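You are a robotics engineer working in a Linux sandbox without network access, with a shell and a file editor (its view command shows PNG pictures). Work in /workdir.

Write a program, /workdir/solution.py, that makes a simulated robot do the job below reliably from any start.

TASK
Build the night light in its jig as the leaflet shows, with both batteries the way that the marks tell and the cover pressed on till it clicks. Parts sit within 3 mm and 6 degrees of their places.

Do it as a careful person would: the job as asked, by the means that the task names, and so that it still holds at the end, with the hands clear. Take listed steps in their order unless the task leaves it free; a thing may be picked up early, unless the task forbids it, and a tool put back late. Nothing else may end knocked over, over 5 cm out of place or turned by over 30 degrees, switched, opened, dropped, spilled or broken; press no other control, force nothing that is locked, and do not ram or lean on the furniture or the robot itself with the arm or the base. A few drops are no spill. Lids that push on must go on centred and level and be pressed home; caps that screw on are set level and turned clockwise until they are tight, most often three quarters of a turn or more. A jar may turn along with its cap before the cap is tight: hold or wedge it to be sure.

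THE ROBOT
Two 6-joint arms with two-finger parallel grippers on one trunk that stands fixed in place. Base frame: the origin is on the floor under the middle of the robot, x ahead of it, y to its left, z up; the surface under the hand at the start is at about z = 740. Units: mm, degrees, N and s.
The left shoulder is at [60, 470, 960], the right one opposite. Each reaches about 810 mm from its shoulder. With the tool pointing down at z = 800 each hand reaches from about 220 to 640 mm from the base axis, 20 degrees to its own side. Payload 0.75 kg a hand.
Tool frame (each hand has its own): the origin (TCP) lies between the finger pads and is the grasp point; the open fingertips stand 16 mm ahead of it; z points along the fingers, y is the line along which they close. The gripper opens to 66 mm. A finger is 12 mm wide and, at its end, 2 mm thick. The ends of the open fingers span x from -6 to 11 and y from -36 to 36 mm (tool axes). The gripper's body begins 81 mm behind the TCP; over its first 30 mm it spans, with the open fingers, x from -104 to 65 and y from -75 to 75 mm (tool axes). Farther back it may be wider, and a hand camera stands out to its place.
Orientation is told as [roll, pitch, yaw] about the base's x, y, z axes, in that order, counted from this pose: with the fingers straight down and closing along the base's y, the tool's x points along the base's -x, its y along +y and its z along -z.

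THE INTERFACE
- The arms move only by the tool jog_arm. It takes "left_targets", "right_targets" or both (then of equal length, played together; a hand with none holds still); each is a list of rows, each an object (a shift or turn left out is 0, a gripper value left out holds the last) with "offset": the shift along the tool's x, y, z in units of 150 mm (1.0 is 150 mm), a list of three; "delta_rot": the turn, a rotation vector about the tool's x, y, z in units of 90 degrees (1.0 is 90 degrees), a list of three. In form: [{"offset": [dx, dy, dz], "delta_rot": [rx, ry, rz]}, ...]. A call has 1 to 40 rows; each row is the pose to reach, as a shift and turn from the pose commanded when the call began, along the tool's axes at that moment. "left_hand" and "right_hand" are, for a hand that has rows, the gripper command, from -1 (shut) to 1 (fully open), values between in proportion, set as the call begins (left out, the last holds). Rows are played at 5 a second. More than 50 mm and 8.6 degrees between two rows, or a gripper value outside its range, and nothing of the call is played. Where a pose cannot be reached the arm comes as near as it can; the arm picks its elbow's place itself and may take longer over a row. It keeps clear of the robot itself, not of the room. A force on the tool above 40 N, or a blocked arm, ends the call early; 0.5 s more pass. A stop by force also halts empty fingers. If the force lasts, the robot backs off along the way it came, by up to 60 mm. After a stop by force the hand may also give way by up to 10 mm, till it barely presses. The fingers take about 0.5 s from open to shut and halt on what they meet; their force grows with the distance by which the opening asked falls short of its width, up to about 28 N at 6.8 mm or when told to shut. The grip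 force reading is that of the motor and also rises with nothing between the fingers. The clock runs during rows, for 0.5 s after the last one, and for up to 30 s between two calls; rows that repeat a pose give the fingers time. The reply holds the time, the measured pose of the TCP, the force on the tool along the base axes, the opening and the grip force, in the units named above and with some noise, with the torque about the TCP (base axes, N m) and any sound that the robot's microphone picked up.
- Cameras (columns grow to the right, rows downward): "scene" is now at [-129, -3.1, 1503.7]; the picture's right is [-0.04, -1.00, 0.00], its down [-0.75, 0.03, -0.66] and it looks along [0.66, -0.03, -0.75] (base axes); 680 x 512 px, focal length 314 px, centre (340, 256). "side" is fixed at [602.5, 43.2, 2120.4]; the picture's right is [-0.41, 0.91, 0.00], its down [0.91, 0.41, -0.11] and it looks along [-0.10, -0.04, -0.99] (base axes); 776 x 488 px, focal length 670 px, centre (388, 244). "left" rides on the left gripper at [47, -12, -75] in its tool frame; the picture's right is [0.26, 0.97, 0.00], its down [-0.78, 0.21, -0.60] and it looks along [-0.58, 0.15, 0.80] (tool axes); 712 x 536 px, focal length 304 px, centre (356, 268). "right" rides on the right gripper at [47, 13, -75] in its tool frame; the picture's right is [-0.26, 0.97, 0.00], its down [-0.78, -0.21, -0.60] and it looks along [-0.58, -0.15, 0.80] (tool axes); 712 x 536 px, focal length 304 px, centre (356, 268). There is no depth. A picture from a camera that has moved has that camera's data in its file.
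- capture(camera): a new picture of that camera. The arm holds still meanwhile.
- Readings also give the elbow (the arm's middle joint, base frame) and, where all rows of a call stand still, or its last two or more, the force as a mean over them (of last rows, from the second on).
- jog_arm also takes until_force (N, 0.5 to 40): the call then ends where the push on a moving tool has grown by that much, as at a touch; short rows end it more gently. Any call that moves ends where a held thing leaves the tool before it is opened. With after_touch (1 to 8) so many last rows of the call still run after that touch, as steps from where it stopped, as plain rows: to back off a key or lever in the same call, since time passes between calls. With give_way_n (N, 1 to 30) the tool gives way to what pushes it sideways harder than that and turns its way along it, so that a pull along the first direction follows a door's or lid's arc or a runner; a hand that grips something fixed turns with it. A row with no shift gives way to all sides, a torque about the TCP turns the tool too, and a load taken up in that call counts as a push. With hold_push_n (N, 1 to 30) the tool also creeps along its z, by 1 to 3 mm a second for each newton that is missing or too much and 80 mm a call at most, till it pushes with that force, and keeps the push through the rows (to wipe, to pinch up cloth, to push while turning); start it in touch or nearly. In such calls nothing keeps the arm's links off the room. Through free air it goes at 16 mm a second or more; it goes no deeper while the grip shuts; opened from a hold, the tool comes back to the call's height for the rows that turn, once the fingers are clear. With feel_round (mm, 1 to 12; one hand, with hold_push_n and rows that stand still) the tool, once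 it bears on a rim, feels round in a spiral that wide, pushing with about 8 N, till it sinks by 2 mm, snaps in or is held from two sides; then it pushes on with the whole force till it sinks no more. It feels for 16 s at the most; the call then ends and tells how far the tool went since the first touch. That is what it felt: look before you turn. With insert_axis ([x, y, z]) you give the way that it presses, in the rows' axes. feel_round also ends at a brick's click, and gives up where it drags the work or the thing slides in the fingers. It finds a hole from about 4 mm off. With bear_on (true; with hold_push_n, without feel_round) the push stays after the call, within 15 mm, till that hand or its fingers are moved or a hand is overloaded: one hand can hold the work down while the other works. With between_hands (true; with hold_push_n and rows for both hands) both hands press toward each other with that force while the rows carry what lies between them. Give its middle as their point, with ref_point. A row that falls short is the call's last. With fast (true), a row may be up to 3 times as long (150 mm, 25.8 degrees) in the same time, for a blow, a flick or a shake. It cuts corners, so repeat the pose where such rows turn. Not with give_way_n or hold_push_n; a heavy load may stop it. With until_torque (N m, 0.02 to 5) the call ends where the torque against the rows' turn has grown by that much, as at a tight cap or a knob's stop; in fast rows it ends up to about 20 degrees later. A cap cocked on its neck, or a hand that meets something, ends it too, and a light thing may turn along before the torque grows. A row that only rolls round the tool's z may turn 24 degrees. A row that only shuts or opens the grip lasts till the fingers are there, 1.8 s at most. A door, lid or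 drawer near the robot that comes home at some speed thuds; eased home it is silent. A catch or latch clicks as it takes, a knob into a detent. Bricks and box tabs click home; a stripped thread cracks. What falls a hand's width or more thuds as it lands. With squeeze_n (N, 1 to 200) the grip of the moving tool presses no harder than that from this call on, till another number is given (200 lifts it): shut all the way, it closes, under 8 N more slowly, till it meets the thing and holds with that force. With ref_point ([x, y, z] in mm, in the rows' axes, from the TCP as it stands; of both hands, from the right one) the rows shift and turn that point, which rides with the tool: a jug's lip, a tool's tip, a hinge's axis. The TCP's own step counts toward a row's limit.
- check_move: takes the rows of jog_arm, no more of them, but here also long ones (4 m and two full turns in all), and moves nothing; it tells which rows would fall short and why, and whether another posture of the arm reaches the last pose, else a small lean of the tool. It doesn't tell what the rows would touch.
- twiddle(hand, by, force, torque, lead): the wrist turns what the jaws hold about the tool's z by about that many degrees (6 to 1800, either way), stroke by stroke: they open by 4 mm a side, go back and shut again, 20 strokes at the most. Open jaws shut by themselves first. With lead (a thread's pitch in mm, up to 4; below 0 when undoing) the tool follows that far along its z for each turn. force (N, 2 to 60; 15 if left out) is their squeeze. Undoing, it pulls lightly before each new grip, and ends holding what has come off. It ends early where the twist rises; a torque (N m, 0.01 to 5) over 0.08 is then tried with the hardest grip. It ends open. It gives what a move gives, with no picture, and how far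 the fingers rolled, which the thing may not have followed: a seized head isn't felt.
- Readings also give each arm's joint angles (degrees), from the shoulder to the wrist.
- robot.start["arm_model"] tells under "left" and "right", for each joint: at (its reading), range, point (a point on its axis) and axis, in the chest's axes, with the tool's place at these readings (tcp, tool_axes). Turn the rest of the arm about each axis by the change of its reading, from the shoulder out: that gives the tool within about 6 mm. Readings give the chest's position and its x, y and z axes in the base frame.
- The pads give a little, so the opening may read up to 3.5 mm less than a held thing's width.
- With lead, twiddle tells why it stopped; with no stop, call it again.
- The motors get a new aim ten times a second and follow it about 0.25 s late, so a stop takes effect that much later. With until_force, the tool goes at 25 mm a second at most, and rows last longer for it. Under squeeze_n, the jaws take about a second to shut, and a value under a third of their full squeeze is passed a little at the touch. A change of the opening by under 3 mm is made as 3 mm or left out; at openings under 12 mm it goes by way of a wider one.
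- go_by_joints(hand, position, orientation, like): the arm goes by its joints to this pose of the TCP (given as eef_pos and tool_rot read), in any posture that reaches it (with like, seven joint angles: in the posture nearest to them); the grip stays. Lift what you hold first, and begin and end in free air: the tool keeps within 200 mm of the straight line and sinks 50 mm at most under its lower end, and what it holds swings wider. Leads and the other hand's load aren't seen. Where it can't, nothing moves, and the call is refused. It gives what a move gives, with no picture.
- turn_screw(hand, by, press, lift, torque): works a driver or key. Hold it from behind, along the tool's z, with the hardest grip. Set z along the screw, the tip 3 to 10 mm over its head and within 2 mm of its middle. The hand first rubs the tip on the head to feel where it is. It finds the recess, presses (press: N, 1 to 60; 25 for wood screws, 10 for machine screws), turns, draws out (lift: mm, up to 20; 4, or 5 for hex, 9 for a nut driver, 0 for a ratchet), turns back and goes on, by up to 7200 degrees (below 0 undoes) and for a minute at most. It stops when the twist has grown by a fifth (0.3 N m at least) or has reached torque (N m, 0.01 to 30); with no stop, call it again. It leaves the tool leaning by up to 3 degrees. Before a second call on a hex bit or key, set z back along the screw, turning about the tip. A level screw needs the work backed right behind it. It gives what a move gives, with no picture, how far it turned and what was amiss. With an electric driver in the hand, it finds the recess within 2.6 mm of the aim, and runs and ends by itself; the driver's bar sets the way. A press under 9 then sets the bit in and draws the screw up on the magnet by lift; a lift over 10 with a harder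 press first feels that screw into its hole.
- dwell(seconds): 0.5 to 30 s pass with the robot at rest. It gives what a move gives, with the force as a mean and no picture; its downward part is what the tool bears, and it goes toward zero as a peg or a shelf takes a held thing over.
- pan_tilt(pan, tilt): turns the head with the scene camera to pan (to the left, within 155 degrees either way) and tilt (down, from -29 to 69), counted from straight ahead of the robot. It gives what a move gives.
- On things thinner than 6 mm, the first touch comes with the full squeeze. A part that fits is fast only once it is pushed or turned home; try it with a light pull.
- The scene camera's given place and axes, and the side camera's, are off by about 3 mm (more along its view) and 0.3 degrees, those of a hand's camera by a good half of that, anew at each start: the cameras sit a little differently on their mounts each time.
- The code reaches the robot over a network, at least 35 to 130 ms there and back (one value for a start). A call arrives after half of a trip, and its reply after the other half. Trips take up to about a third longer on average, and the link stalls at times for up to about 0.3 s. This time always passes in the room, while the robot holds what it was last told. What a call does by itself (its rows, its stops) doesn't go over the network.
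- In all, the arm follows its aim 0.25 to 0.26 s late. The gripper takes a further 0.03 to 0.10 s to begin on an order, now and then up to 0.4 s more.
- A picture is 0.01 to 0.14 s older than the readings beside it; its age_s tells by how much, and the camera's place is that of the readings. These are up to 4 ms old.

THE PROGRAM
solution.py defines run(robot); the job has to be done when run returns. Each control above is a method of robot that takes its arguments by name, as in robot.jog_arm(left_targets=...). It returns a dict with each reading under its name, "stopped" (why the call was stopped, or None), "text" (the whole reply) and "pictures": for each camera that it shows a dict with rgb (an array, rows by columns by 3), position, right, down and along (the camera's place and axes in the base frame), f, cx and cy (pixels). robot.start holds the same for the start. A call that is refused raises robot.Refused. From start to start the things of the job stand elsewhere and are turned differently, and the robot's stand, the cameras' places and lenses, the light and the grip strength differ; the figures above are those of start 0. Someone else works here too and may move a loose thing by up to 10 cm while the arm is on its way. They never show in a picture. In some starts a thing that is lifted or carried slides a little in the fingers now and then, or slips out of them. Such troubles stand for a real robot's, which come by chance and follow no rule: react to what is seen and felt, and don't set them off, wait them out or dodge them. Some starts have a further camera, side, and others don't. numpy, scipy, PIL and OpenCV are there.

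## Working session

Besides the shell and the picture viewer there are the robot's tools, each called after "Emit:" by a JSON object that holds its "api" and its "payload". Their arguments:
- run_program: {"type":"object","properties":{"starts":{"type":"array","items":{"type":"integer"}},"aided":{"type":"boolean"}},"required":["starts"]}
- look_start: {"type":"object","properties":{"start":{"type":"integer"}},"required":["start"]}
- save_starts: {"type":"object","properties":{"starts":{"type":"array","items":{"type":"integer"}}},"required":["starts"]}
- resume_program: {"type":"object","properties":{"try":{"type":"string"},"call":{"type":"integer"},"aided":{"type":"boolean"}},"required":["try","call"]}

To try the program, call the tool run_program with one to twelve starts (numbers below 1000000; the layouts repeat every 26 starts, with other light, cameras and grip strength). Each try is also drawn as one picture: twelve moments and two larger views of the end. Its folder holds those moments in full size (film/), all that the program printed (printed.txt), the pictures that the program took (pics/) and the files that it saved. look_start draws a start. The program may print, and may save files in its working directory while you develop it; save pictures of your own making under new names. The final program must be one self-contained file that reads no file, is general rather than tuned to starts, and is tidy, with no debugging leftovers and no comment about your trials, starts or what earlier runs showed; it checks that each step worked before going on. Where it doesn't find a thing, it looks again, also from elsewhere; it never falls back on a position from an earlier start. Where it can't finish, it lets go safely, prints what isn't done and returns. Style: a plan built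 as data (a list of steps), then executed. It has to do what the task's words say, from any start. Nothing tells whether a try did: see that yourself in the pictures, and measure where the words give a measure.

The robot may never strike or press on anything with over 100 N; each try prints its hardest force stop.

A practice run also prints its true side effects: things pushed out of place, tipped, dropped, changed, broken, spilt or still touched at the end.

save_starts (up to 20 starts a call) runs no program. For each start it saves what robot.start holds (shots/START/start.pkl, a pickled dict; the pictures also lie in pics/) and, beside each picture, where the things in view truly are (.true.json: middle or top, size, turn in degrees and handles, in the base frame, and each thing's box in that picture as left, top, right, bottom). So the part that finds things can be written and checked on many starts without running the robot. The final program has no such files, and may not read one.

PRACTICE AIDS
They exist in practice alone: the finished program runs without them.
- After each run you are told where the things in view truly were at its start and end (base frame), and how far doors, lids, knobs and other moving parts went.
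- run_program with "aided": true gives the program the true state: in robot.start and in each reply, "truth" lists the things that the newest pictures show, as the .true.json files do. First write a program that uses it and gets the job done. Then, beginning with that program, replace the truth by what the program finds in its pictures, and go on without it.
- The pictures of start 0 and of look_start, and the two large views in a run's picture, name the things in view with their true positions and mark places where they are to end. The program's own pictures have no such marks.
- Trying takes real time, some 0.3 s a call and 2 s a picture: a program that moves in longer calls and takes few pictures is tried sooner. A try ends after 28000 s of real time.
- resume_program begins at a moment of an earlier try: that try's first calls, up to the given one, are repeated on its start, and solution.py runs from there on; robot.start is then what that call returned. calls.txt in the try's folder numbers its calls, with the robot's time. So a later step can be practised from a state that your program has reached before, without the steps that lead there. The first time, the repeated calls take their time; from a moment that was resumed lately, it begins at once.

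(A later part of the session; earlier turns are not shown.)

```bash
cd /workdir && cat src/e_belief.py src/f_eyes.py
```

```text
# ---------------------------------------------------------------- what is where

JOINT_ERRORS = spread(0.6, 0.7, 1.2, 2.0, 2.0, 4.0)
HAND_PLAY = spread(0.5, 0.5, 0.5, 0.2, 0.2, 0.2)
MOUNT_ERROR = spread(1.5, 1.5, 3.0, 0.2, 0.2, 0.2)
MODEL_ERROR = spread(0.1, 0.1, 0.15, 0.15, 0.1, 0.08)


class Belief:
    """A Kalman filter over a tree of frames, with six numbers to each.

    "left" is that arm, with the errors of its joint readings; "left hand" is the true tool, which has some
    play of its own; "left camera" rides on it. A thing hangs on the base frame or on the hand that holds it.
    """

    def __init__(self, arms):
        self.local, self.parent, self.slot, self.doubt = {}, {}, {}, np.zeros((0, 0))
        self.joints = {side: arms[side].joints for side in SIDES}
        for side in SIDES:
            self.put(side, np.zeros(6), JOINT_ERRORS)
            self.put(f"{side} hand", np.eye(4), HAND_PLAY, side)

    def put(self, name, local, doubt, parent=None):
        if name not in self.slot:
            self.slot[name] = slice(len(self.doubt), len(self.doubt) + 6)
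            self.doubt = np.pad(self.doubt, (0, 6))
        self.local[name], self.parent[name], slot = local, parent, self.slot[name]
        self.doubt[slot] = self.doubt[:, slot] = 0
        self.doubt[slot, slot] = doubt

    def forget(self, name):
        self.local.pop(name, None)

    def hang(self, name, parent, doubt):
        """Lets a thing ride on another frame from now on, where it is."""
        slopes, local = self.slopes(parent, name), self.relative(parent, name)
        shared, slot = slopes @ self.doubt, self.slot[name]
        own = shared @ slopes.T
        self.doubt[slot], self.doubt[:, slot] = shared, shared.T
        self.doubt[slot, slot] = own + doubt
        self.local[name], self.parent[name] = local, parent

    def loosen(self, name, doubt):
        self.doubt[self.slot[name], self.slot[name]] += doubt

    def follow(self, side, joints):
        """Takes new joint readings; the farther the hand went, the less its former play tells."""
        way, angle = apart(tool_at(side, self.joints[side]), tool_at(side, joints))
        kept, hand = np.exp(-way / 120 - angle / 30 - 0.003), f"{side} hand"
        self.joints[side], self.local[hand] = joints, from_twist(kept * to_twist(self.local[hand]))
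        self.doubt[self.slot[hand]] *= kept
        self.doubt[:, self.slot[hand]] *= kept
        self.loosen(hand, (1 - kept ** 2) * HAND_PLAY)

    def pose(self, name):
        if name is None:
            return np.eye(4)
        if name in SIDES:
            return tool_at(name, self.joints[name] + self.local[name])
        return self.pose(self.parent[name]) @ self.local[name]

    def relative(self, viewer, name):
        return inv(self.pose(viewer)) @ self.pose(name)

    def slopes(self, viewer, name):
        """How the pose of a thing, as seen from the viewer, depends on all the numbers."""
        pose, slopes = self.pose(name), np.zeros((6, len(self.doubt)))
        for node, sign in ((name, 1), (viewer, -1)):
            while node is not None:
                slopes[:, self.slot[node]] += sign * (
                    joint_slopes(node, self.joints[node] + self.local[node], pose) if node in SIDES
                    else adjoint(inv(pose) @ self.pose(node)))
                node = self.parent[node]
        return slopes

    def relative_doubt(self, viewer, name):
        slopes = self.slopes(viewer, name)
        return slopes @ self.doubt @ slopes.T

    def tell(self, viewer, name, pose, deviations):
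        """Takes in a pose that is known without a picture."""
        self.learn(viewer, name, SimpleNamespace(pose=pose, knowledge=np.linalg.inv(spread(*deviations)), pull=np.zeros(6)))

    def learn(self, viewer, name, fit):
        """Takes in what a fit has measured."""
        blunt = np.linalg.inv(np.eye(6) + fit.knowledge @ MODEL_ERROR)
        knowledge, pull = blunt @ fit.knowledge, blunt @ fit.pull
        start, change = dict(self.local), np.zeros(len(self.doubt))
        for _ in range(3):
            slopes = self.slopes(viewer, name)
            shared = self.doubt @ slopes.T
            gain = shared @ np.linalg.inv(np.eye(6) + knowledge @ slopes @ shared)
            error = to_twist(inv(self.relative(viewer, name)) @ fit.pose) + slopes @ change
            change = gain @ (knowledge @ error + pull)
            for node, local in start.items():
                step = change[self.slot[node]]
                self.local[node] = local + step if node in SIDES else local @ from_twist(step)
        self.doubt = self.doubt - gain @ knowledge @ shared.T
        self.doubt = (self.doubt + self.doubt.T) / 2


# ---------------------------------------------------------------- looking

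FIXED = spread(9, 9, 0.7, 0.15, 0.15, 3)
IN_SLOT = spread(1, 0.6, 0.4, 3, 0.4, 0.6)
LET_GO = spread(1.5, 1, 1.5, 1.5, 2, 1)
NUDGED = spread(0.1, 0.1, 0.1, 0.2, 0.2, 0.1)
BENT = spread(3, 3, 3, 1, 1, 1)
PADS = frame((3, 0, 10))
PINCHED = spread(1, 0.3, 1, 0.8, 2, 0.6)
SLID = spread(4, 0.3, 4, 1.5, 8, 1)
FEW = 12


def loose_doubt(name):
    return spread(8, 8, 5, 0.1 if name in BATTERIES else 4, 10 if name in BATTERIES else 4, 9)


def pad_doubt(hold, doubt):
    """Carries a doubt about a held part from the finger pads to the part's own frame."""
    lever = adjoint(inv(hold) @ PADS)
    return lever @ doubt @ lever.T


class Eyes:
    """Takes pictures and keeps the belief in step with them."""

    def __init__(self, arms, belief, kinds):
        self.arms, self.belief, self.kinds = arms, belief, kinds
        self.whites, self.mounts, self.votes, self.fixed = {}, {}, {}, set(FIXTURES)

    def known(self):
        return [name for name in self.kinds if name in self.belief.local]

    def in_hand(self, name):
        return self.belief.parent[name] in ("left hand", "right hand")

    def update(self):
        for side in SIDES:
            self.belief.follow(side, self.arms[side].joints)

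    def capture(self, side):
        view = View(self.arms.picture(side), self.whites.get(side))
        self.whites[side], arm = view.white, self.arms[side]
        if side not in self.mounts:
            self.mounts[side] = inv(tool_at(side, arm.joints)) @ view.pose
            self.belief.put(f"{side} camera", self.mounts[side], MOUNT_ERROR, f"{side} hand")
        arm.joints = sharpen(side, arm.joints, view.pose @ inv(self.mounts[side]))
        self.update()
        return view

    def scene(self, camera, side=None, without=()):
        """All that is known, as shapes and poses in the frame of a camera at that pose."""
        shapes = [(ROOM, np.eye(4))]
        shapes += [(self.kinds[name].solids, self.belief.pose(name)) for name in self.known() if name not in without]
        for owner in SIDES:
            if f"{owner} hand" not in without:
                fingers = finger_solids(round(2 * self.arms[owner].gap) / 2)
                shapes.append((fingers + GRIPPER_BODY * (owner != side), self.belief.pose(f"{owner} hand")))
        return [(solids, inv(camera) @ pose) for solids, pose in shapes]

    def fit(self, view, side, name):
        """The best match near where the belief has a thing, from several beginnings where that is vague."""
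        camera, kind = f"{side} camera", self.kinds.get(name)
        solids = kind.solids if kind else finger_solids(round(2 * self.arms[side].gap) / 2)
        guess, doubt = self.belief.relative(camera, name), self.belief.relative_doubt(camera, name) + MODEL_ERROR
        match = partial(Fit, view, solids, guess, doubt, self.scene(self.belief.pose(camera), side, (name,)))
        fits, best = [match(guess, 1)], partial(max, key=attrgetter("merit"))
        if fits[0].expected < FEW:
            return fits[0]
        if fits[0].share < 0.8:
            scale = np.repeat([1, np.radians(solids[0].radius)], 3)
            sizes, ways = np.linalg.eigh(doubt * np.outer(scale, scale))
            fits += [match(guess @ from_twist(sign * np.sqrt(size) * way / scale), 0.6)
                     for size, way in zip(sizes[3:], ways.T[3:]) if size > 2.5 ** 2 for sign in (-1.3, 1.3)]
        for echo in kind.echoes if kind else ():
            if unit(echo) @ doubt[:3, :3] @ unit(echo) > 1.5 ** 2:
                pose = best(fits).pose
                fits += [match(pose @ frame(sign * echo), 0.3) for sign in (-1, 1)]
        return best(fits)

    def suspect(self, side, name):
        """Which frame may have moved, and how much, when a thing is not quite where it should be."""
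        if name in self.fixed or name not in self.kinds:
            return f"{side} hand", BENT
        return name, pad_doubt(self.belief.local[name], SLID) if self.in_hand(name) else loose_doubt(name)

    def track(self, view, side, name):
        """Refines a thing's pose. True if it was seen, False if it is missing, None if it is out of sight."""
        camera = f"{side} camera"
        if np.linalg.norm(self.belief.relative(camera, name)[:3, 3]) > 420:
            return None
        movable = name in self.kinds and name not in self.fixed
        if movable:
            self.belief.loosen(name, pad_doubt(self.belief.local[name], NUDGED) if self.in_hand(name) else NUDGED)
        fit = self.fit(view, side, name)
        if fit.expected < FEW:
            return None
        if fit.share < 0.7 or fit.surprise > 3.5:
            doubt = self.belief.doubt.copy()
            self.belief.loosen(*self.suspect(side, name))
            second = self.fit(view, side, name)
            if second.share > 0.62 and second.merit > fit.merit + 8:
                fit = second
            else:
                self.belief.doubt = doubt
        if fit.share < 0.55 or fit.surprise > 5:
            return False
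        self.belief.learn(camera, name, fit)
        if movable and self.belief.parent[name] is None:
            self.ground(name)
        return True

    def ground(self, name):
        """Takes in that a loose thing lies flat, where all the ground round it is of one height."""
        pose, corners = self.belief.pose(name), self.kinds[name].hull[0].corners
        (length, width, _), bottom = corners.max(0) + 5, corners[:, 2].min()
        eye = pose[:3, 3] + 3000 * Z
        rays = unit(apply(pose, grid(np.linspace(-length, length, 15), np.linspace(-width, width, 5), bottom)) - eye)
        others = [(self.kinds[other].hull, self.belief.pose(other)) for other in self.known()
                  if other != name and not self.in_hand(other)]
        heights = eye[2] + cast(others + [(ROOM, np.eye(4))], eye, rays)[0] * rays[:, 2]
        flat = placed(*pose[:2, 3], heights.mean() - bottom, heading(pose))
        if np.ptp(heights) < 1.5 and max(apart(pose, flat)) < 9:
            self.belief.tell(None, name, flat, (99, 99, 0.4, 0.4, 0.4, 99))

    def sample(self, view, side, name, points):
        """Tones at points of a thing; not a number where they are out of the picture or hidden by something else."""
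        camera = self.belief.pose(f"{side} camera")
        seen = apply(inv(camera) @ self.belief.pose(name), points)
        depth = cast(self.scene(camera, side, (name,)), np.zeros(3), unit(seen))[0]
        visible = view.inside(view.project(seen)) & (depth > np.linalg.norm(seen, axis=1) - 12)
        return np.where(visible[:, None], tone(view.colours(view.project(seen))), np.nan)

    def whiter_end(self, view, side, name):
        """Above zero if a battery's white cap is at the end where the belief has it, below if at the other."""
        eye = self.belief.relative(name, f"{side} camera")[:3, 3]
        across = unit(np.cross(X, eye))
        merits = []
        for places in ((12, 15, 18, 21), (-28, -31, -34, -37)):
            axis = grid(places, (0,), 0)
            cap, flanks = (self.sample(view, side, name, np.vstack([axis + offset * across for offset in offsets]))
                           for offsets in ((-4, -2, 0, 2, 4), (-10, 10)))
            cap, flanks = cap[~np.isnan(cap[:, 0])], flanks[~np.isnan(flanks[:, 0])]
            if len(cap) < 6 or len(flanks) < 2:
                return 0.0
            light, *hues = np.median(cap, 0)
            merits.append(light - flanks[:, 0].mean() - 5 * max(np.linalg.norm(hues) - 0.02, 0))
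        return merits[0] - merits[1]

    def check_ends(self, view, side, name):
        """Swaps the ends of a battery in the belief if most pictures speak for that; its green part stays in place."""
        votes = self.votes.get(name, 0) + np.clip(self.whiter_end(view, side, name), -0.4, 0.4)
        self.votes[name] = min(abs(votes), 0.8)
        if votes < 0:
            self.belief.put(name, self.belief.local[name] @ placed(-16, 0, 0, 180), spread(2, 2, 2, 0.1, 3, 3),
                            self.belief.parent[name])
            self.track(view, side, name)

    def redness(self, side, x):
        """How red the chassis is, in the last picture, where a mark at x would be."""
        spots = np.vstack([grid(x + np.arange(-4, 4.1), y + np.arange(-4, 4.1), 18) for y in (-MARK_SIDE, MARK_SIDE)])
        reds = np.sort(np.nan_to_num(self.sample(self.view, side, "jig", spots)[:, 1]))
        return reds[-12:].mean()

    def look(self, side, *names):
        """Takes a picture and tracks the fixtures and these things; tells what track does for the last one."""
        self.view, seen = self.capture(side), {}
        for name in dict.fromkeys(FIXTURES + names):
            seen[name] = self.track(self.view, side, name) if name in self.belief.local else None
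            if seen[name] and name in BATTERIES:
                self.check_ends(self.view, side, name)
        return seen[names[-1]] if names else None

    def forget(self, name):
        self.belief.forget(name)
        self.votes.pop(name, None)

    def take_hold(self, side, name, across):
        """Takes in that the fingers have shut on a part along this axis of it, which lines it up with them."""
        hold = self.belief.relative(f"{side} hand", name)
        axis = hold[:3, :3] @ across
        hold = PADS @ frame(axes=turn(np.degrees(np.cross(axis, Y) * np.sign(axis[1])))) @ inv(PADS) @ hold
        hold = frame(-hold[1, 3] * Y) @ hold
        self.belief.put(name, hold, pad_doubt(hold, PINCHED), f"{side} hand")

    def hidden(self, view, camera, side, name):
        """The pixels that show the robot or another thing which could be taken for this one."""
        width, height = view.size
        pixels = np.stack(np.meshgrid(np.arange(2, width, 4), np.arange(2, height, 4)), -1).astype(float)
        scene = self.scene(camera, side, (name,) if name in FIXTURES else (name, "tray", "jig"))[1:]
        depth = cast(scene, np.zeros(3), view.rays(pixels).reshape(-1, 3))[0].reshape(pixels.shape[:2])
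        return cv2.resize(np.isfinite(depth).astype(np.uint8), (width, height), interpolation=cv2.INTER_NEAREST) > 0

    def survey(self, names):
        """Finds things roughly with the head camera."""
        view = View(self.arms.picture("scene"))
        self.update()
        for name in names:
            places = hunt(view, view.pose, self.kinds[name], self.hidden(view, view.pose, None, name))
            if places:
                self.belief.put(name, places[0][1], FIXED if name in FIXTURES else loose_doubt(name))
                if name == "rack":
                    self.sort_panes(view)

    def sort_panes(self, view):
        """Tells by their colours which pane stands in which slot of the rack."""
        slots = [self.belief.pose("rack") @ slot for slot in RACK_SLOTS]

        def misfit(name, slot):
            pane = self.kinds[name].solids[0]
            points = grid((-30, -15, 15, 30), (0,), 0) + (0.72 * pane.corners[:, 2].max() - 6) * Z
            tones = tone(view.colours(view.project(apply(inv(view.pose) @ slot, points))))
            return np.minimum(mismatch(tones, pane.paint), 20).sum()

        order = min(permutations(PANES), key=lambda names: sum(map(misfit, names, slots)))
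        for name, slot in zip(order, RACK_SLOTS):
            self.belief.put(name, slot, IN_SLOT, "rack")

    def search(self, side, name):
        """Looks for a loose thing all over the last picture of a hand's camera; tells whether it is there."""
        camera, found = self.belief.pose(f"{side} camera"), []
        self.forget(name)
        for _, place in hunt(self.view, camera, self.kinds[name], self.hidden(self.view, camera, side, name)):
            self.belief.put(name, place, loose_doubt(name))
            fit = self.fit(self.view, side, name)
            if fit.share > 0.62 and fit.count > FEW:
                found.append((fit.merit, camera @ fit.pose))
        self.forget(name)
        if found:
            self.belief.put(name, max(found, key=itemgetter(0))[1], loose_doubt(name) / 4)
        return bool(found)
```

```bash
cd /workdir && cat src/g_planner.py src/h_hands.py
```

```text
# ---------------------------------------------------------------- planning

LEANS = np.arange(-72, 73, 6)
BERTH, TIGHT, LEEWAY = 18.0, -0.5, 0.25
LIFTS = sorted(product([(0, 0)] + list(product((7, 14, 24), (0, 1))), repeat=2),
               key=lambda pair: sum(angle * (1 + 0.3 * fold) for angle, fold in pair))
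REST_PLACES = [(x, y, yaw) for x in (340, 400) for y in range(-180, 181, 60) for yaw in range(-90, 90, 30)]
RELAY_COST = 5.0
FREE_SIGHT = unit(np.array([-0.27, 0.0, 1.0]))


@dataclass
class Carry:
    """One pick and put: the tool's pose on the part, the fingers' gap before and in the hold, and the pick's stance.

    rest is where the part is laid down, unless it goes to its seat.
    """
    name: str
    cost: float
    side: str
    grip: np.ndarray
    opening: float
    width: float
    stance: np.ndarray
    rest: np.ndarray = None


@dataclass
class Leg:
    """One end of a carry: for each stance and grip the tool's pose and its cost, with what the fingers must miss."""
    tools: np.ndarray
    costs: np.ndarray
    gaps: np.ndarray
    obstacles: list
    leeway: float


def grips_of(holds, margins=((0, 0),)):
    """Tool poses in the part's frame, with their openings, widths and costs. The fingertips' lowest corner is at the hold."""
    grips = []
    for (along, height, yaw, width, cost), lean, flip in product(holds, LEANS, (0, 180)):
        pose = placed(along, 0, 0, yaw) @ swing(1, lean) @ frame(axes=TOOL_DOWN) @ swing(2, flip) @ frame((-3, 0, -12))
        pose = raised(pose, height - apply(pose, [(-2, 0, 16), (8, 0, 16)])[:, 2].min())
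        cost += (lean / 45) ** 2 + max(-pose[2, 0], 0) * 2.5
        grips += [(pose, width + margin, width, cost + extra) for margin, extra in margins]
    return [np.array(column) for column in zip(*grips)]


def release_gap(width):
    return np.clip(width + 7, 13, 66)


class Planner:
    """Chooses grips, viewpoints and routes. Postures here are true ones: readings plus their errors."""

    def __init__(self, eyes):
        self.eyes, self.arms, self.belief, self.kinds = eyes, eyes.arms, eyes.belief, eyes.kinds
        self.grips = {name: grips_of(kind.holds, kind.margins) for name, kind in self.kinds.items() if kind.holds}
        self.gripper = gripper_points()
        self.skins = {name: skin(self.kinds[name].hull, 8) for name in self.grips}

    def posture(self, side):
        return self.arms[side].joints + self.belief.local[side]

    def strain(self, side, postures, leeway=0.0):
        return strain(postures - self.belief.local[side], leeway)

    def held(self, side):
        return next((name for name in self.eyes.known() if self.belief.parent[name] == f"{side} hand"), None)

    def obstacles(self, without=()):
        names = [name for name in self.eyes.known()
                 if name not in without and name not in (self.held("left"), self.held("right"))]
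        return [(ROOM, np.eye(4))] + [(self.kinds[name].hull, self.belief.pose(name)) for name in names]

    def arm_as_obstacle(self, side, posture=None):
        frames, part = links(side, self.posture(side) if posture is None else posture), self.held(side)
        shapes = [(finger_solids(round(self.arms[side].gap)) + GRIPPER_BODY, frames[6]),
                  ([box(0, 0, 80, 90, -30, FOREARM + 40, "finger")], frames[2])]
        return shapes + ([(self.kinds[part].hull, frames[6] @ self.belief.local[part])] if part else [])

    def clearance(self, side, postures, gap, obstacles, load=None, far=30.0):
        """The least room that the arm, and the points of a load on it, have in each posture, up to far."""
        points, shifts, radii = self.gripper
        if load is not None:
            points, shifts, radii = np.vstack([points, load]), np.vstack([shifts, 0 * load]), np.r_[radii, 0 * load[:, 0]]
        points = points + np.reshape(gap, (-1, 1, 1)) * shifts
        frames = links(side, np.atleast_2d(postures))
        forearm = np.linspace(frames[2][:, :3, 3], frames[3][:, :3, 3], 9, axis=1)
        hand = points @ np.swapaxes(frames[6][:, :3, :3], 1, 2) + frames[6][:, None, :3, 3]
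        room = np.full(len(hand), float(far))
        for points, radii in ((hand, radii), (forearm, np.full(9, 48.0))):
            (xs, ys, zs), reach = np.moveaxis(points, -1, 0).copy(), radii.max() + far
            for solids, pose in obstacles:
                corners = apply(pose, np.vstack([solid.corners for solid in solids]))
                low, high = corners.min(0) - reach, corners.max(0) + reach
                rows, columns = np.nonzero((zs < high[2]) & (zs > low[2]) & (xs < high[0]) & (xs > low[0])
                                           & (ys < high[1]) & (ys > low[1]))
                if len(rows):
                    local = apply(inv(pose), points[rows, columns])
                    np.minimum.at(room, rows, np.min([solid.clearance(local) for solid in solids], 0) - radii[columns])
        return room

    def route(self, side, goal, gap):
        """Postures from here to the goal that keep clear of everything, or None."""
        start, part = self.posture(side), self.held(side)
        load = apply(self.belief.local[part], self.skins[part]) if part else None
        obstacles = self.obstacles() + self.arm_as_obstacle(OTHER[side])
        ends = self.clearance(side, [start, goal], gap, obstacles, load)
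        if ends[1] < 0:
            return None
        for lifts in LIFTS:
            tops = [end + angle * np.array([0, -1 - 0.6 * fold, 1.3 * fold, 0, 0.3 * fold, 0])
                    for end, (angle, fold) in zip((start, goal), lifts)]
            stops = [start, *tops, goal]
            way = np.vstack([between(side, a, b, 24) for a, b in zip(stops, stops[1:]) if np.any(a != b)] or [[goal]])
            tools = tool_at(side, np.vstack([start, way]))
            gone = np.cumsum([sum(apart(a, b) * np.array([1, 2])) for a, b in zip(tools, tools[1:])])
            wanted = np.minimum(BERTH, np.minimum(ends[0] + 0.15 * gone, ends[1] + 0.15 * (gone[-1] - gone)) - 2)
            if np.all(self.clearance(side, way, gap, obstacles, load) >= wanted):
                return way
        return None

    def crowding(self, side, tools, rise, gaps, obstacles, leeway=0.0):
        """The cost of coming down by rise onto each of these tool poses."""
        room, least = np.full(len(tools), 60.0), TIGHT - 6 * leeway
        for lift in np.unique(np.linspace(0, rise, 3)):
            free = room >= least
            if free.any():
                postures = joints_for(side, raised(tools[free], lift))
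                room[free] = np.minimum(room[free], self.clearance(side, postures, gaps[free], obstacles, far=3))
        return np.where(room < least, np.inf, np.maximum(3 - room, 0) ** 2 / 2)

    def leg(self, side, name, pose, stances, grips, gaps, obstacles, leeway=0.0):
        turns, costs = stances
        tools = pose @ turns[:, None] @ grips
        strains = [self.strain(side, joints_for(side, raised(tools, rise)), leeway) for rise in (0, self.kinds[name].headroom)]
        return Leg(tools, costs[:, None] + np.maximum(*strains), gaps, obstacles, leeway)

    def cheapest(self, side, name, legs, grip_costs, limit=np.inf):
        """The cost, the best grip and a stance for each leg, or None.

        Crowding is slow to reckon and so is added only where it may change the choice.
        """
        checked = [np.zeros(leg.costs.shape, bool) for leg in legs]
        while True:
            totals = grip_costs + sum(leg.costs.min(0) for leg in legs)
            grips = np.argsort(totals)[:40]
            grips = grips[totals[grips] < limit]
            if not len(grips):
                return None
            stances = [np.argmin(leg.costs[:, grips], 0) for leg in legs]
            waiting = [~done[stance, grips] for done, stance in zip(checked, stances)]
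            if not any(wait[0] for wait in waiting):
                return totals[grips[0]], grips[0], [stance[0] for stance in stances]
            for leg, done, stance, wait in zip(legs, checked, stances, waiting):
                chosen = stance[wait], grips[wait]
                leg.costs[chosen] += self.crowding(side, leg.tools[chosen], self.kinds[name].headroom, leg.gaps[chosen[1]],
                                                   leg.obstacles, leg.leeway)
                done[chosen] = True

    def carry(self, name, source, target, limit=np.inf, without=()):
        """The best way for one hand to take a part from one pose to another."""
        kind, (grips, openings, widths, costs) = self.kinds[name], self.grips[name]
        others, best = self.obstacles((name, *without)), None
        for side in SIDES:
            legs = [self.leg(side, name, source, kind.picks, grips, openings, others + [(kind.hull, source)]),
                    self.leg(side, name, target, kind.puts, grips, release_gap(widths), others)]
            found = self.cheapest(side, name, legs, costs, best.cost if best else limit)
            if found:
                cost, grip, (stance, _) = found
                best = Carry(name, cost, side, grips[grip], openings[grip], widths[grip], kind.picks[0][stance])
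        return best

    def rests(self, name):
        """Poses on free parts of the table, near the robot."""
        kind, others = self.kinds[name], self.obstacles((name,))[1:]
        for (x, y, yaw), end in product(REST_PLACES, (0,) if kind.two_ended else (0, 180)):
            rest = placed(x, y, TABLE_TOP - kind.hull[0].corners[:, 2].min(), yaw + end)
            points = apply(rest, self.skins[name])
            if points[:, 0].min() > 280 and all(solid.clearance(apply(inv(pose), points)).min() > 30
                                                for solids, pose in others for solid in solids):
                yield rest

    def relay(self, name, target, limit=np.inf):
        """The first of two carries to the target, by way of a place on the table."""
        kind, (grips, openings, widths, costs), others = self.kinds[name], self.grips[name], self.obstacles((name,))
        source, ends, hopes, best = self.belief.pose(name), {side: [] for side in SIDES}, [], None
        for side, (pose, turns, gaps) in product(SIDES, ((source, kind.picks, openings),
                                                         (target, kind.puts, release_gap(widths)))):
            leg = self.leg(side, name, pose, turns, grips, gaps, others)
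            strains, tools = leg.costs.min(0), leg.tools[leg.costs.argmin(0), np.arange(len(grips))]
            usable = np.isfinite(strains)
            strains[usable] += np.minimum(self.crowding(side, tools[usable], 0, gaps[usable], others), 30)
            ends[side].append(costs + strains)
        for rest in self.rests(name):
            here = {side: self.strain(side, joints_for(side, rest @ grips)) for side in SIDES}
            hopes.append((sum(min(np.min(ends[side][end] + here[side]) for side in SIDES) for end in (0, 1)), rest))
        for hope, rest in sorted(hopes, key=itemgetter(0))[:8]:
            first = self.carry(name, source, rest, limit) if hope < limit else None
            second = first and self.carry(name, rest, target, limit - first.cost)
            if second:
                best, first.rest, limit = first, rest, first.cost + second.cost - 1
        return best

    def first_carry(self, name, target):
        """The carry to make now: to the target, or to a place on the table from which that goes better."""
        direct = self.carry(name, self.belief.pose(name), target)
        limit = (direct.cost if direct else np.inf) - RELAY_COST
        return direct if name in PANES or limit < 3 else self.relay(name, target, limit) or direct

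    def in_the_way(self, name, other):
        """Whether a part can't be taken anywhere as things are, but could without the other one."""
        source = self.belief.pose(name)
        return not self.carry(name, source, source) and bool(self.carry(name, source, source, without=(other,)))

    def put(self, carry, target):
        """The cost and the stance with which the part in the hand gets best to a target, or None."""
        name, puts = carry.name, self.kinds[carry.name].puts
        leg = self.leg(carry.side, name, target, puts, inv(self.belief.local[name])[None],
                       release_gap(np.array([carry.width])), self.obstacles(), LEEWAY)
        found = self.cheapest(carry.side, name, [leg], np.zeros(1))
        return found and (found[0], puts[0][found[2][0]])

    def nearest_rest(self, carry):
        """A place on the table for the part in the hand, or None."""
        here = self.belief.pose(carry.name)
        rests = sorted(self.rests(carry.name), key=lambda rest: np.dot(apart(here, rest), [1, 2]))
        offers = [(put[0], rest) for rest in rests[:60] if (put := self.put(carry, rest))]
        return min(offers, key=itemgetter(0))[1] if offers else None

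    def touch(self, name, near):
        """A hand, its pose on a part and its gap for pressing that home, or None; the near hand is preferred."""
        kind, offers = self.kinds[name], []
        grips, gaps, _, costs = grips_of(kind.presses)
        for side in SIDES:
            leg = self.leg(side, name, self.belief.pose(name), kind.picks, grips, gaps, self.obstacles((name,)))
            if found := self.cheapest(side, name, [leg], costs + 2 * (side != near)):
                cost, grip, (stance,) = found
                offers.append((cost, side, kind.picks[0][stance] @ grips[grip], gaps[grip]))
        return min(offers, key=itemgetter(0))[1:] if offers else None

    def viewpoint(self, side, point, towards, distance, obstacles):
        """A posture whose camera looks at a point from about this distance, about in this direction."""
        mount = self.belief.local[f"{side} camera"][:3, 3]
        azimuth, lean, twist, farther = np.array(list(product(
            range(0, 360, 30), range(0, 81, 16), range(0, 360, 20), (1, 1.2, 1.5, 1.9)))).T
        tools = swing(2, azimuth) @ swing(1, lean) @ swing(2, twist) @ frame(axes=TOOL_DOWN)
        sights = tools[:, :3, :3] @ FREE_SIGHT
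        tools[:, :3, 3] = point - distance * farther[:, None] * sights - tools[:, :3, :3] @ mount
        postures = joints_for(side, tools)
        costs = 12 * np.sum((sights - unit(towards)) ** 2, 1) + 6 * (farther - 1) + self.strain(side, postures)
        costs += np.abs(postures - self.posture(side)).max(1) / 60
        best = [index for index in np.argsort(costs)[:600] if np.isfinite(costs[index])]
        for first in range(0, len(best), 40):
            batch = postures[best[first:first + 40]]
            clear = self.clearance(side, batch, 66, obstacles) > BERTH + 6
            if clear.any():
                return batch[np.argmax(clear)]
        return None


# ---------------------------------------------------------------- moving

def line(start, end, pace):
    """Poses from start (left out) to end, at most pace mm or pace / 3 degrees apart."""
    twist = to_twist(inv(start) @ end)
    shares = np.linspace(0, 1, int(np.abs(twist * [1, 1, 1, 3, 3, 3]).max() / pace) + 2)[1:]
    return [start @ from_twist(share * twist) for share in shares]


class Hands:
    """Moves the hands, and what they hold, to poses in the belief. A node is any frame that rides on an arm."""

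    def __init__(self, planner):
        self.planner, self.eyes, self.arms, self.belief = planner, planner.eyes, planner.arms, planner.belief

    def posture_for(self, side, node, pose):
        """The true posture that brings a node to a pose."""
        return joints_for(side, pose @ self.belief.relative(node, side))

    def wished(self, side, node):
        """Where a node was last sent."""
        arm = self.arms[side]
        return tool_at(side, arm.sent - arm.trim + self.belief.local[side]) @ self.belief.relative(side, node)

    def height(self, node, goal):
        return self.belief.pose(node)[2, 3] - goal[2, 3]

    def follow(self, side, postures, calm=0):
        self.arms.follow(side, postures - self.belief.local[side], calm)
        self.eyes.update()

    def grip(self, side, gap):
        if gap == 0 or abs(self.arms[side].gap - gap) > 1.5:
            self.arms.grip(side, gap)
            self.eyes.update()

    def travel(self, side, posture, alone=False):
        """Goes through free air; if there is no way, it first rises and then sends the other arm off."""
        remedies = [lambda: self.rise(side, 30)] + [lambda: self.park(OTHER[side], True)] * (not alone)
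        while (way := self.planner.route(side, posture, self.arms[side].gap)) is None:
            if not remedies:
                raise Trouble(f"the {side} arm has no free way")
            remedies.pop()()
        self.arms[side].trim = np.zeros(6)
        self.follow(side, way)

    def park(self, side, alone=False):
        if np.abs(self.arms[side].joints - PARKED).max() > 8:
            self.travel(side, PARKED, alone)

    def watch(self, side, point, towards, distance, avoid=()):
        """Takes an empty hand to where its camera looks at a point, if there is such a place, and opens it wide."""
        posture = self.planner.viewpoint(side, point, towards, distance, self.planner.obstacles() + list(avoid))
        if posture is not None:
            self.travel(side, posture)
            self.grip(side, 66)

    def slide(self, side, node, goal, pace=4.0):
        self.follow(side, self.posture_for(side, node, np.array(line(self.wished(side, node), goal, pace))))

    def rise(self, side, height):
        start = self.wished(side, side)
        poses = line(start, raised(start, height / 3), 3) + line(raised(start, height / 3), raised(start, height), 8)
        self.follow(side, self.posture_for(side, side, np.array(poses)))

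    def come(self, side, node, goal, drop=9.0):
        """Comes straight down onto a pose from drop above it; so the joints' friction always acts the same way."""
        start, top = self.wished(side, node), raised(goal, drop)
        if apart(start, goal)[1] > 15 or np.isinf(self.planner.strain(side, self.posture_for(side, node, goal), 1.4 * LEEWAY)):
            raise Trouble(f"the {side} arm can't get there from where it stands")
        lifted, descent = raised(start, max(top[2, 3] - start[2, 3], 0)), line(top, goal, 2.3)
        poses = line(start, lifted, 5) + line(lifted, top, 5) + [top] + descent
        self.follow(side, self.posture_for(side, node, np.array(poses)), len(descent))

    def trim(self, side, node, goal, share):
        """Takes up a share of how far a node has missed a pose, for the next moves."""
        arm, miss = self.arms[side], self.posture_for(side, node, goal) - self.planner.posture(side)
        arm.trim = np.clip(arm.trim + share * miss, -1.5, 1.5)

    def sink(self, side, node, goal, slack):
        """Lowers a node till it is at a pose, or held up so that the command lies slack mm deeper."""
        level = self.wished(side, node)[2, 3] - goal[2, 3]
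        while (height := self.height(node, goal)) > 0.7 and height - level < slack - 1:
            level = max(level - 5, height - slack, min(level - height, -1))
            self.slide(side, node, raised(goal, level), 2.3)
```

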